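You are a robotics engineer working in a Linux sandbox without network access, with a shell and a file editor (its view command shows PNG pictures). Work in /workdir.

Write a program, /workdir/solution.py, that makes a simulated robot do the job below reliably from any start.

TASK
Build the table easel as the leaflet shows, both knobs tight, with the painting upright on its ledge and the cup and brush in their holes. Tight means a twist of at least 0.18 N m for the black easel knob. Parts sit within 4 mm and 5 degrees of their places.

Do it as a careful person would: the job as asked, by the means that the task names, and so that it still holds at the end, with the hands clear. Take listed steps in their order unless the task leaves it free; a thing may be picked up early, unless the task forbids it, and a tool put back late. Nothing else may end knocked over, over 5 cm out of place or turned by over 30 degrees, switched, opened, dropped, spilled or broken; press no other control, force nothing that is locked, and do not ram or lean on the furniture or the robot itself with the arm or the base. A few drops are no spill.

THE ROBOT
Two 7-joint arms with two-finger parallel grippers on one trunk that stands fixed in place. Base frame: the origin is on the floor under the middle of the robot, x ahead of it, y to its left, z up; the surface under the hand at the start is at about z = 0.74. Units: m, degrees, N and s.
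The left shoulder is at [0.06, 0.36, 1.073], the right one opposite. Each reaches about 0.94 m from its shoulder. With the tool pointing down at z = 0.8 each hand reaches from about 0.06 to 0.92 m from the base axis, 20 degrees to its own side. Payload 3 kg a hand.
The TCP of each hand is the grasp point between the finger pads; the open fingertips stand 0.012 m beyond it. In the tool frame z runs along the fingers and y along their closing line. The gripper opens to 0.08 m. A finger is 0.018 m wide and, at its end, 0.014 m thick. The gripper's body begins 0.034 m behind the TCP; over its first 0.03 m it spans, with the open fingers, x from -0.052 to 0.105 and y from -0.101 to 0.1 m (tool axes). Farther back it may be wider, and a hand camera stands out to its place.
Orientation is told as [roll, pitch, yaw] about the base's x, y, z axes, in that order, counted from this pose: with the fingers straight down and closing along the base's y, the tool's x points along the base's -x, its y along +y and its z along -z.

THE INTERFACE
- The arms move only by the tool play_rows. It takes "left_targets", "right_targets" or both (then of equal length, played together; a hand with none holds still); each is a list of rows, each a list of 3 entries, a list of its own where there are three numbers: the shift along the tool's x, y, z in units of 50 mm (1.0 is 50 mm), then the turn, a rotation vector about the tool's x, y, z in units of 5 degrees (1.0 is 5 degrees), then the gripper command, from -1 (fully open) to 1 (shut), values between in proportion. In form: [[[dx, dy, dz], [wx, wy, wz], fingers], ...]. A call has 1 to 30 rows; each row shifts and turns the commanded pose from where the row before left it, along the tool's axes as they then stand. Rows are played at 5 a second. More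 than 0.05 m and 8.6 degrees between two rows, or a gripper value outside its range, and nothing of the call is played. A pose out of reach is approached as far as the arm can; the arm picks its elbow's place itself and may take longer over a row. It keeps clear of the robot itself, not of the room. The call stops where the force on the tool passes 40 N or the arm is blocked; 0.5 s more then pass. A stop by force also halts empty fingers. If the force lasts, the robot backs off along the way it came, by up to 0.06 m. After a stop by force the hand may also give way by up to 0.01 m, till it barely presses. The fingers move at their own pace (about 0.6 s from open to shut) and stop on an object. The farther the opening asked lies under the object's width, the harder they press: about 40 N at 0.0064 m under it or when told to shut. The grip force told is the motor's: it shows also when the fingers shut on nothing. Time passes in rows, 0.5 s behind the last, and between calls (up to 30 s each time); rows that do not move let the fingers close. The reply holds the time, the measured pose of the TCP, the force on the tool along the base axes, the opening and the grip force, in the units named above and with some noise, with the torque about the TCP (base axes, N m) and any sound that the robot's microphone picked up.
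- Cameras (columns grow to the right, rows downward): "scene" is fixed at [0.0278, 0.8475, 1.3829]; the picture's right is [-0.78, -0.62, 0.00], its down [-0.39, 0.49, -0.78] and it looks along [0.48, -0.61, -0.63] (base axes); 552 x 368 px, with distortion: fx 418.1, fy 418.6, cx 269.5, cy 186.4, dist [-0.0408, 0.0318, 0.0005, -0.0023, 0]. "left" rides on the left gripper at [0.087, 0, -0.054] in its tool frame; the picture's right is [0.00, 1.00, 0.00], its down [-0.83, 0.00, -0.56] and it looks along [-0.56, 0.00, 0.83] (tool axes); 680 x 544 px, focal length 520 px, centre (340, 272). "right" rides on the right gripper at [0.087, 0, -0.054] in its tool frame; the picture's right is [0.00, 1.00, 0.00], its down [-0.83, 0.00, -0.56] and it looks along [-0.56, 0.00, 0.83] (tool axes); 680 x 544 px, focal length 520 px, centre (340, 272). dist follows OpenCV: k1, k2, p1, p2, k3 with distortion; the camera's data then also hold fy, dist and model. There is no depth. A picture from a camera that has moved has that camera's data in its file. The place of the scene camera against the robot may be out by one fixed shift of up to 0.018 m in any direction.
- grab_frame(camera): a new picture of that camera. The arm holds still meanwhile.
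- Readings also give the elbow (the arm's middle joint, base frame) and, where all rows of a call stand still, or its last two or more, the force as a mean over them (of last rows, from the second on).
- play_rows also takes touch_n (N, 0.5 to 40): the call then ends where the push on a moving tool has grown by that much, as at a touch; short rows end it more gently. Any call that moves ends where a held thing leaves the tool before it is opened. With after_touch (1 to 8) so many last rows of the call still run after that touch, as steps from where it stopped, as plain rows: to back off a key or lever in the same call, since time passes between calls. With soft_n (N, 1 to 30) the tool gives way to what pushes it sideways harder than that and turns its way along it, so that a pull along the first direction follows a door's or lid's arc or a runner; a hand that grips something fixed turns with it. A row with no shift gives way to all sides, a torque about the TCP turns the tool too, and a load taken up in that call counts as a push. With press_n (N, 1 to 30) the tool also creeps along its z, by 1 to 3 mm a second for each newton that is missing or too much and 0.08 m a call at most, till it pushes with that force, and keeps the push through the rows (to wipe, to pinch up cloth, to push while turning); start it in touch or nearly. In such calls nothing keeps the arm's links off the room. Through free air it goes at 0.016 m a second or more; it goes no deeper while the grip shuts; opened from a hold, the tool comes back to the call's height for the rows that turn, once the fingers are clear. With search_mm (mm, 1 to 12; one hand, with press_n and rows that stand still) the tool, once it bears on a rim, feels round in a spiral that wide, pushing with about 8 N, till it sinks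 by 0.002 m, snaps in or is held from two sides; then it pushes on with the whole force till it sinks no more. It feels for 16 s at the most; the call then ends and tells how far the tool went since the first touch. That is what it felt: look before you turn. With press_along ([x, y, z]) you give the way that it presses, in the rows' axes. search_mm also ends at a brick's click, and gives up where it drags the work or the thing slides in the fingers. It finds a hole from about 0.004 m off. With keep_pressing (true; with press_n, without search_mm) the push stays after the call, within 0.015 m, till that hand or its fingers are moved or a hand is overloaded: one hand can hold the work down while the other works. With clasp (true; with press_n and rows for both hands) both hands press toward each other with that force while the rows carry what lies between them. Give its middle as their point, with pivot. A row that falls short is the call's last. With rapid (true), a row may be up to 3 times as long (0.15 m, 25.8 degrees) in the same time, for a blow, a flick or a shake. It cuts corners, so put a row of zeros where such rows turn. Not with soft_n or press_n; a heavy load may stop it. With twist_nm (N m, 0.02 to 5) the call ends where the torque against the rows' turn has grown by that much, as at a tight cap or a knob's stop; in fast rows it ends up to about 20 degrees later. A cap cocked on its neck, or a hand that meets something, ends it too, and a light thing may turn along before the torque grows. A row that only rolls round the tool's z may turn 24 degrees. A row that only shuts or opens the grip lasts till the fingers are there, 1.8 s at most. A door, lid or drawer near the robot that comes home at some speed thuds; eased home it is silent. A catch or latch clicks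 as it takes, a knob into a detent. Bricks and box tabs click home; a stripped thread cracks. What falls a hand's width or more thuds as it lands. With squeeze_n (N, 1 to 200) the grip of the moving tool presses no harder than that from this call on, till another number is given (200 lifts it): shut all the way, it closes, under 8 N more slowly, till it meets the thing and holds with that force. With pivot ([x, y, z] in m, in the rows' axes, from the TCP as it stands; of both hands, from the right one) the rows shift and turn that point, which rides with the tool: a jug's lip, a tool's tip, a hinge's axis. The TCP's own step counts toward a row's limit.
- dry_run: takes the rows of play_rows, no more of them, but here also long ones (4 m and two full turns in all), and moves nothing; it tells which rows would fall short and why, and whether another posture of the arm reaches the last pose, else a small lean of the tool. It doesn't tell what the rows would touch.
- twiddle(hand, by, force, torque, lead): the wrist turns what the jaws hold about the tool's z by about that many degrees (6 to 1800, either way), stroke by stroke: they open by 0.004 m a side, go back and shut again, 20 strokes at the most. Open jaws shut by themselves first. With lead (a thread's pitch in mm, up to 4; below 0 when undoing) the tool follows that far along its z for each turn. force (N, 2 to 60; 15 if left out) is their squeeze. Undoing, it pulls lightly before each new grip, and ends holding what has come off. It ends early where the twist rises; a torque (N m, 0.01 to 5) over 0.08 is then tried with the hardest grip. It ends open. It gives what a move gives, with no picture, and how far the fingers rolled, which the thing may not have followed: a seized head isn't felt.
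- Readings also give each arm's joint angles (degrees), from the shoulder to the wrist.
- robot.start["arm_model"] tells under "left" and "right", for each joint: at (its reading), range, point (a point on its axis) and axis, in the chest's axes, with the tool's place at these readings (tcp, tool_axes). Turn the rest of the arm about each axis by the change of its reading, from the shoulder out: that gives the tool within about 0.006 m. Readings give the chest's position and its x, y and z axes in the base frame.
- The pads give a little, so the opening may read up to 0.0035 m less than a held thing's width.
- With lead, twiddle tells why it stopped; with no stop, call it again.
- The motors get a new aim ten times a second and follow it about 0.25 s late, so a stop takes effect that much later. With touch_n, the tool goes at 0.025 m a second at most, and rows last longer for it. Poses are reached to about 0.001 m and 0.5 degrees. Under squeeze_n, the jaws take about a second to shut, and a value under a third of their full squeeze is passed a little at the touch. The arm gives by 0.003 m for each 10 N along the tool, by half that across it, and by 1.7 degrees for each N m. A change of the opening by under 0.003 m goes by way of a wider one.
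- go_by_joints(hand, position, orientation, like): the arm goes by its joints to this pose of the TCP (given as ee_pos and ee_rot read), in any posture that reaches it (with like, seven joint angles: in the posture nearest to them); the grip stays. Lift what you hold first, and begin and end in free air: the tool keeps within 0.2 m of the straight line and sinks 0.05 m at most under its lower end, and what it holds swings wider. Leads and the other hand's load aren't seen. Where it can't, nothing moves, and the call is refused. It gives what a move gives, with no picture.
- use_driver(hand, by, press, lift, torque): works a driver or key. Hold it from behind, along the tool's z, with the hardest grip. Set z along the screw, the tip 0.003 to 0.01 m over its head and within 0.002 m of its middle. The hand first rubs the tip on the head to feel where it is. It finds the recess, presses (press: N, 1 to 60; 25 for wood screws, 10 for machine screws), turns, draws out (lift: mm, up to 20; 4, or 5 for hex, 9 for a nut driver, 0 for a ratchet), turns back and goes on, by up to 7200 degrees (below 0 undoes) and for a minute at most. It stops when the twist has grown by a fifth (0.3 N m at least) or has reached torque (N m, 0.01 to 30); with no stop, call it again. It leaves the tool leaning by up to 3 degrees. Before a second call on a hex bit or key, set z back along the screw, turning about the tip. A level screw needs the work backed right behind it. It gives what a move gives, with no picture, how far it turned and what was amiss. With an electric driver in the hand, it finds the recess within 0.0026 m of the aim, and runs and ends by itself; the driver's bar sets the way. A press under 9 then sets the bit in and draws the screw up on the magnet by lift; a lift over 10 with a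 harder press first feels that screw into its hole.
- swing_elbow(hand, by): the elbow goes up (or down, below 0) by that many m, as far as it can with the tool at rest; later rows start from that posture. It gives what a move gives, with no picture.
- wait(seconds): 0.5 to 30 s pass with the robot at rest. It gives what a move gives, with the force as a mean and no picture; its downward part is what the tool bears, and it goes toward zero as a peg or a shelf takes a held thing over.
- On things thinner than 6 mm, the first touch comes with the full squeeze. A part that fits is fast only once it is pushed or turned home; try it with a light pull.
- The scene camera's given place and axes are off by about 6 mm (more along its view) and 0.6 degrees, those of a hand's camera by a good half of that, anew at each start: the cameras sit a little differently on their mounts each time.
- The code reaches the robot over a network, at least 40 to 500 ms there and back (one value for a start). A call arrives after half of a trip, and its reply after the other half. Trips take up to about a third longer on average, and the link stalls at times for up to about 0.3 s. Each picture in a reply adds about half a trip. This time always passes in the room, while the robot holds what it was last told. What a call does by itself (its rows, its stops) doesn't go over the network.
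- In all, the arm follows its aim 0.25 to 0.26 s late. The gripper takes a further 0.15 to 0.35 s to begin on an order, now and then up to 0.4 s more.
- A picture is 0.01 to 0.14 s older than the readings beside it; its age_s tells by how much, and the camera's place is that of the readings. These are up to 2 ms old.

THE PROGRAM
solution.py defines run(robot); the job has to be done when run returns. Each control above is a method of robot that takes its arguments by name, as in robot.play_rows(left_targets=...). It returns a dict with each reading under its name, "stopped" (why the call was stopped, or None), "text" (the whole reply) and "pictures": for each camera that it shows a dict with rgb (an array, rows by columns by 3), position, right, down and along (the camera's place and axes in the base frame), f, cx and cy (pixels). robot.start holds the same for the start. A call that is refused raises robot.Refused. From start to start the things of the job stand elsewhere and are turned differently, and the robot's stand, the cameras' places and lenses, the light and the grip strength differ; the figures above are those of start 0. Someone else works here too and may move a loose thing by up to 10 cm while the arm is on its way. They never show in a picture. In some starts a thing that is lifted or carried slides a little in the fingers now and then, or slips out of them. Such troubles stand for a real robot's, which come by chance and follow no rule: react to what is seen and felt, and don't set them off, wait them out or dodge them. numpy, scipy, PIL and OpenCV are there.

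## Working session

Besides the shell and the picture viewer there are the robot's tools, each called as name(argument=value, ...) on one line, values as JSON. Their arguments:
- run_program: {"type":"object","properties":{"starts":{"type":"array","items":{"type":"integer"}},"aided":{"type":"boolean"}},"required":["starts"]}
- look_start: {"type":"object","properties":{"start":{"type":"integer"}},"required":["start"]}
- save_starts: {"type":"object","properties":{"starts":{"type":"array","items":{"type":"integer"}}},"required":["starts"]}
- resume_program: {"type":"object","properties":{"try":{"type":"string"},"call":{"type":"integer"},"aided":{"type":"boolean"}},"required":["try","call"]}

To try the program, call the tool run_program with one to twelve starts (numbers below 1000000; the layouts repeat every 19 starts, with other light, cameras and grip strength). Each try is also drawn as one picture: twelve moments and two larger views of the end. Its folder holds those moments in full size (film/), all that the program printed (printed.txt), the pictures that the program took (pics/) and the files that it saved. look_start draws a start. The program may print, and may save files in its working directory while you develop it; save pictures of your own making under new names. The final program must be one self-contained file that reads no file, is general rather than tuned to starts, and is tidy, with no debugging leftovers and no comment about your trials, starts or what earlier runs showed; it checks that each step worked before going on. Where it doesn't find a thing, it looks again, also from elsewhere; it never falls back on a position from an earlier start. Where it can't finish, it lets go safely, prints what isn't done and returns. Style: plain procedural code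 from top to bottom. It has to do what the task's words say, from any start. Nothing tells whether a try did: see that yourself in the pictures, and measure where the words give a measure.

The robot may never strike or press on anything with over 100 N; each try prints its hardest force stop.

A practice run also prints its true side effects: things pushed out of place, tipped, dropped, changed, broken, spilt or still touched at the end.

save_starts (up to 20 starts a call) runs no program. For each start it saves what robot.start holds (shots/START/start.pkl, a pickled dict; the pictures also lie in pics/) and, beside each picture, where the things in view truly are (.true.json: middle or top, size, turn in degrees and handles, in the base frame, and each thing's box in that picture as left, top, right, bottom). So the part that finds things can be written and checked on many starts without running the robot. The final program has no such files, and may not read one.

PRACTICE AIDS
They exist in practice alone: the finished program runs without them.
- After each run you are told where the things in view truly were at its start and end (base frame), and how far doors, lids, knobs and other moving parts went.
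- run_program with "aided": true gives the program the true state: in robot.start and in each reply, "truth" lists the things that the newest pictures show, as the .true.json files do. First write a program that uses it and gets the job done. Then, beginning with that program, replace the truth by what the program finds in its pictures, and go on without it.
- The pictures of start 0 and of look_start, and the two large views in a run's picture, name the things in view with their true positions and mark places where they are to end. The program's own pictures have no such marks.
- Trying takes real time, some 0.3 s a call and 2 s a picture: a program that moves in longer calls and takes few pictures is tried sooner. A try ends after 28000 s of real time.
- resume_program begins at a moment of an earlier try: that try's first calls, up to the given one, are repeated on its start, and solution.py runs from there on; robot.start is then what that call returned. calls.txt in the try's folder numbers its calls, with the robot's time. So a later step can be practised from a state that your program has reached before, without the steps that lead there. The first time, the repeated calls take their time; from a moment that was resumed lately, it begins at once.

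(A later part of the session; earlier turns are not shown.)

View /workdir/dev/last128.png

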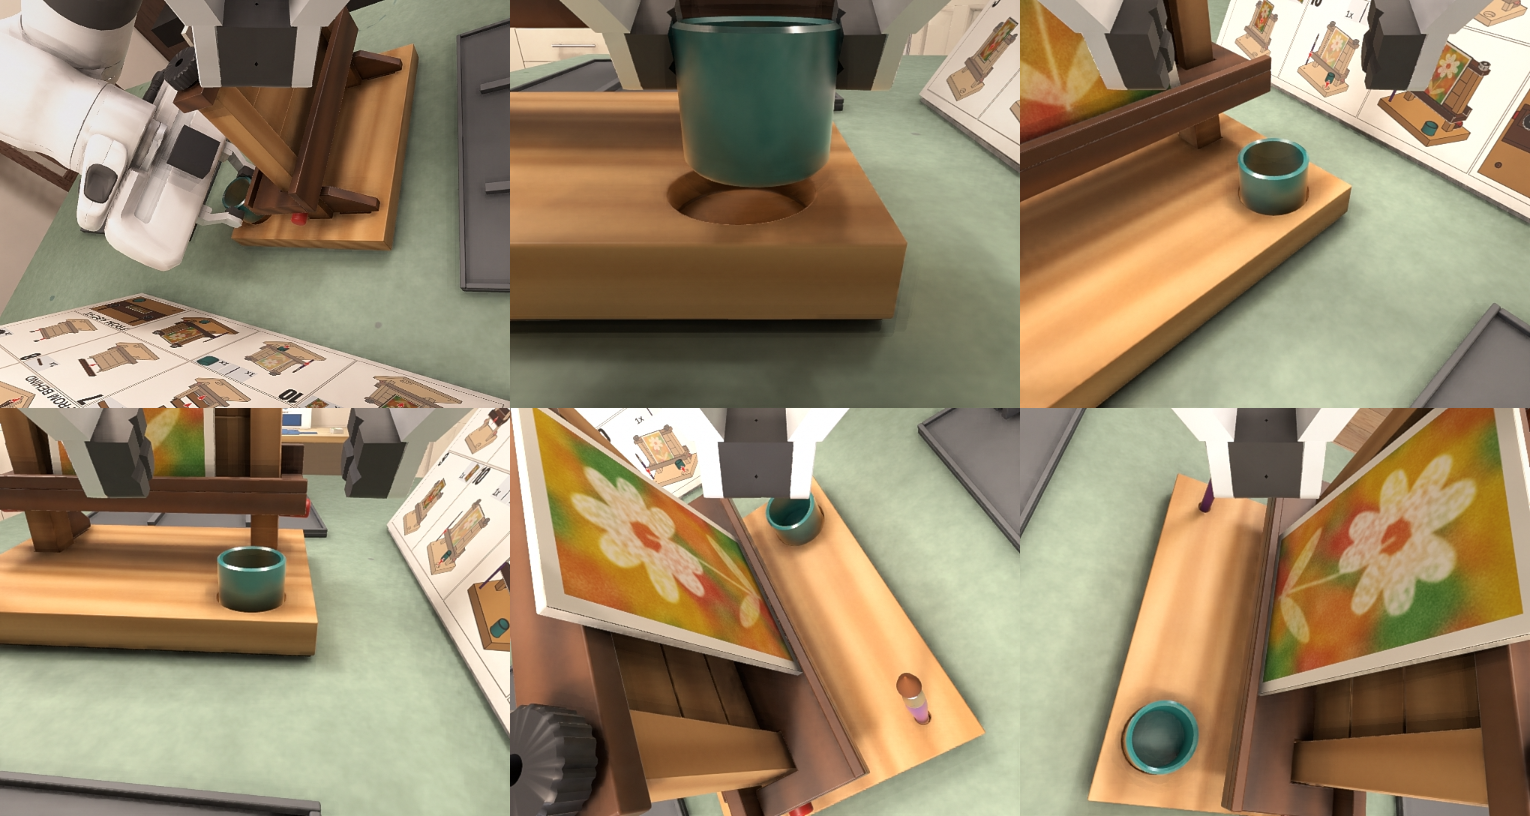

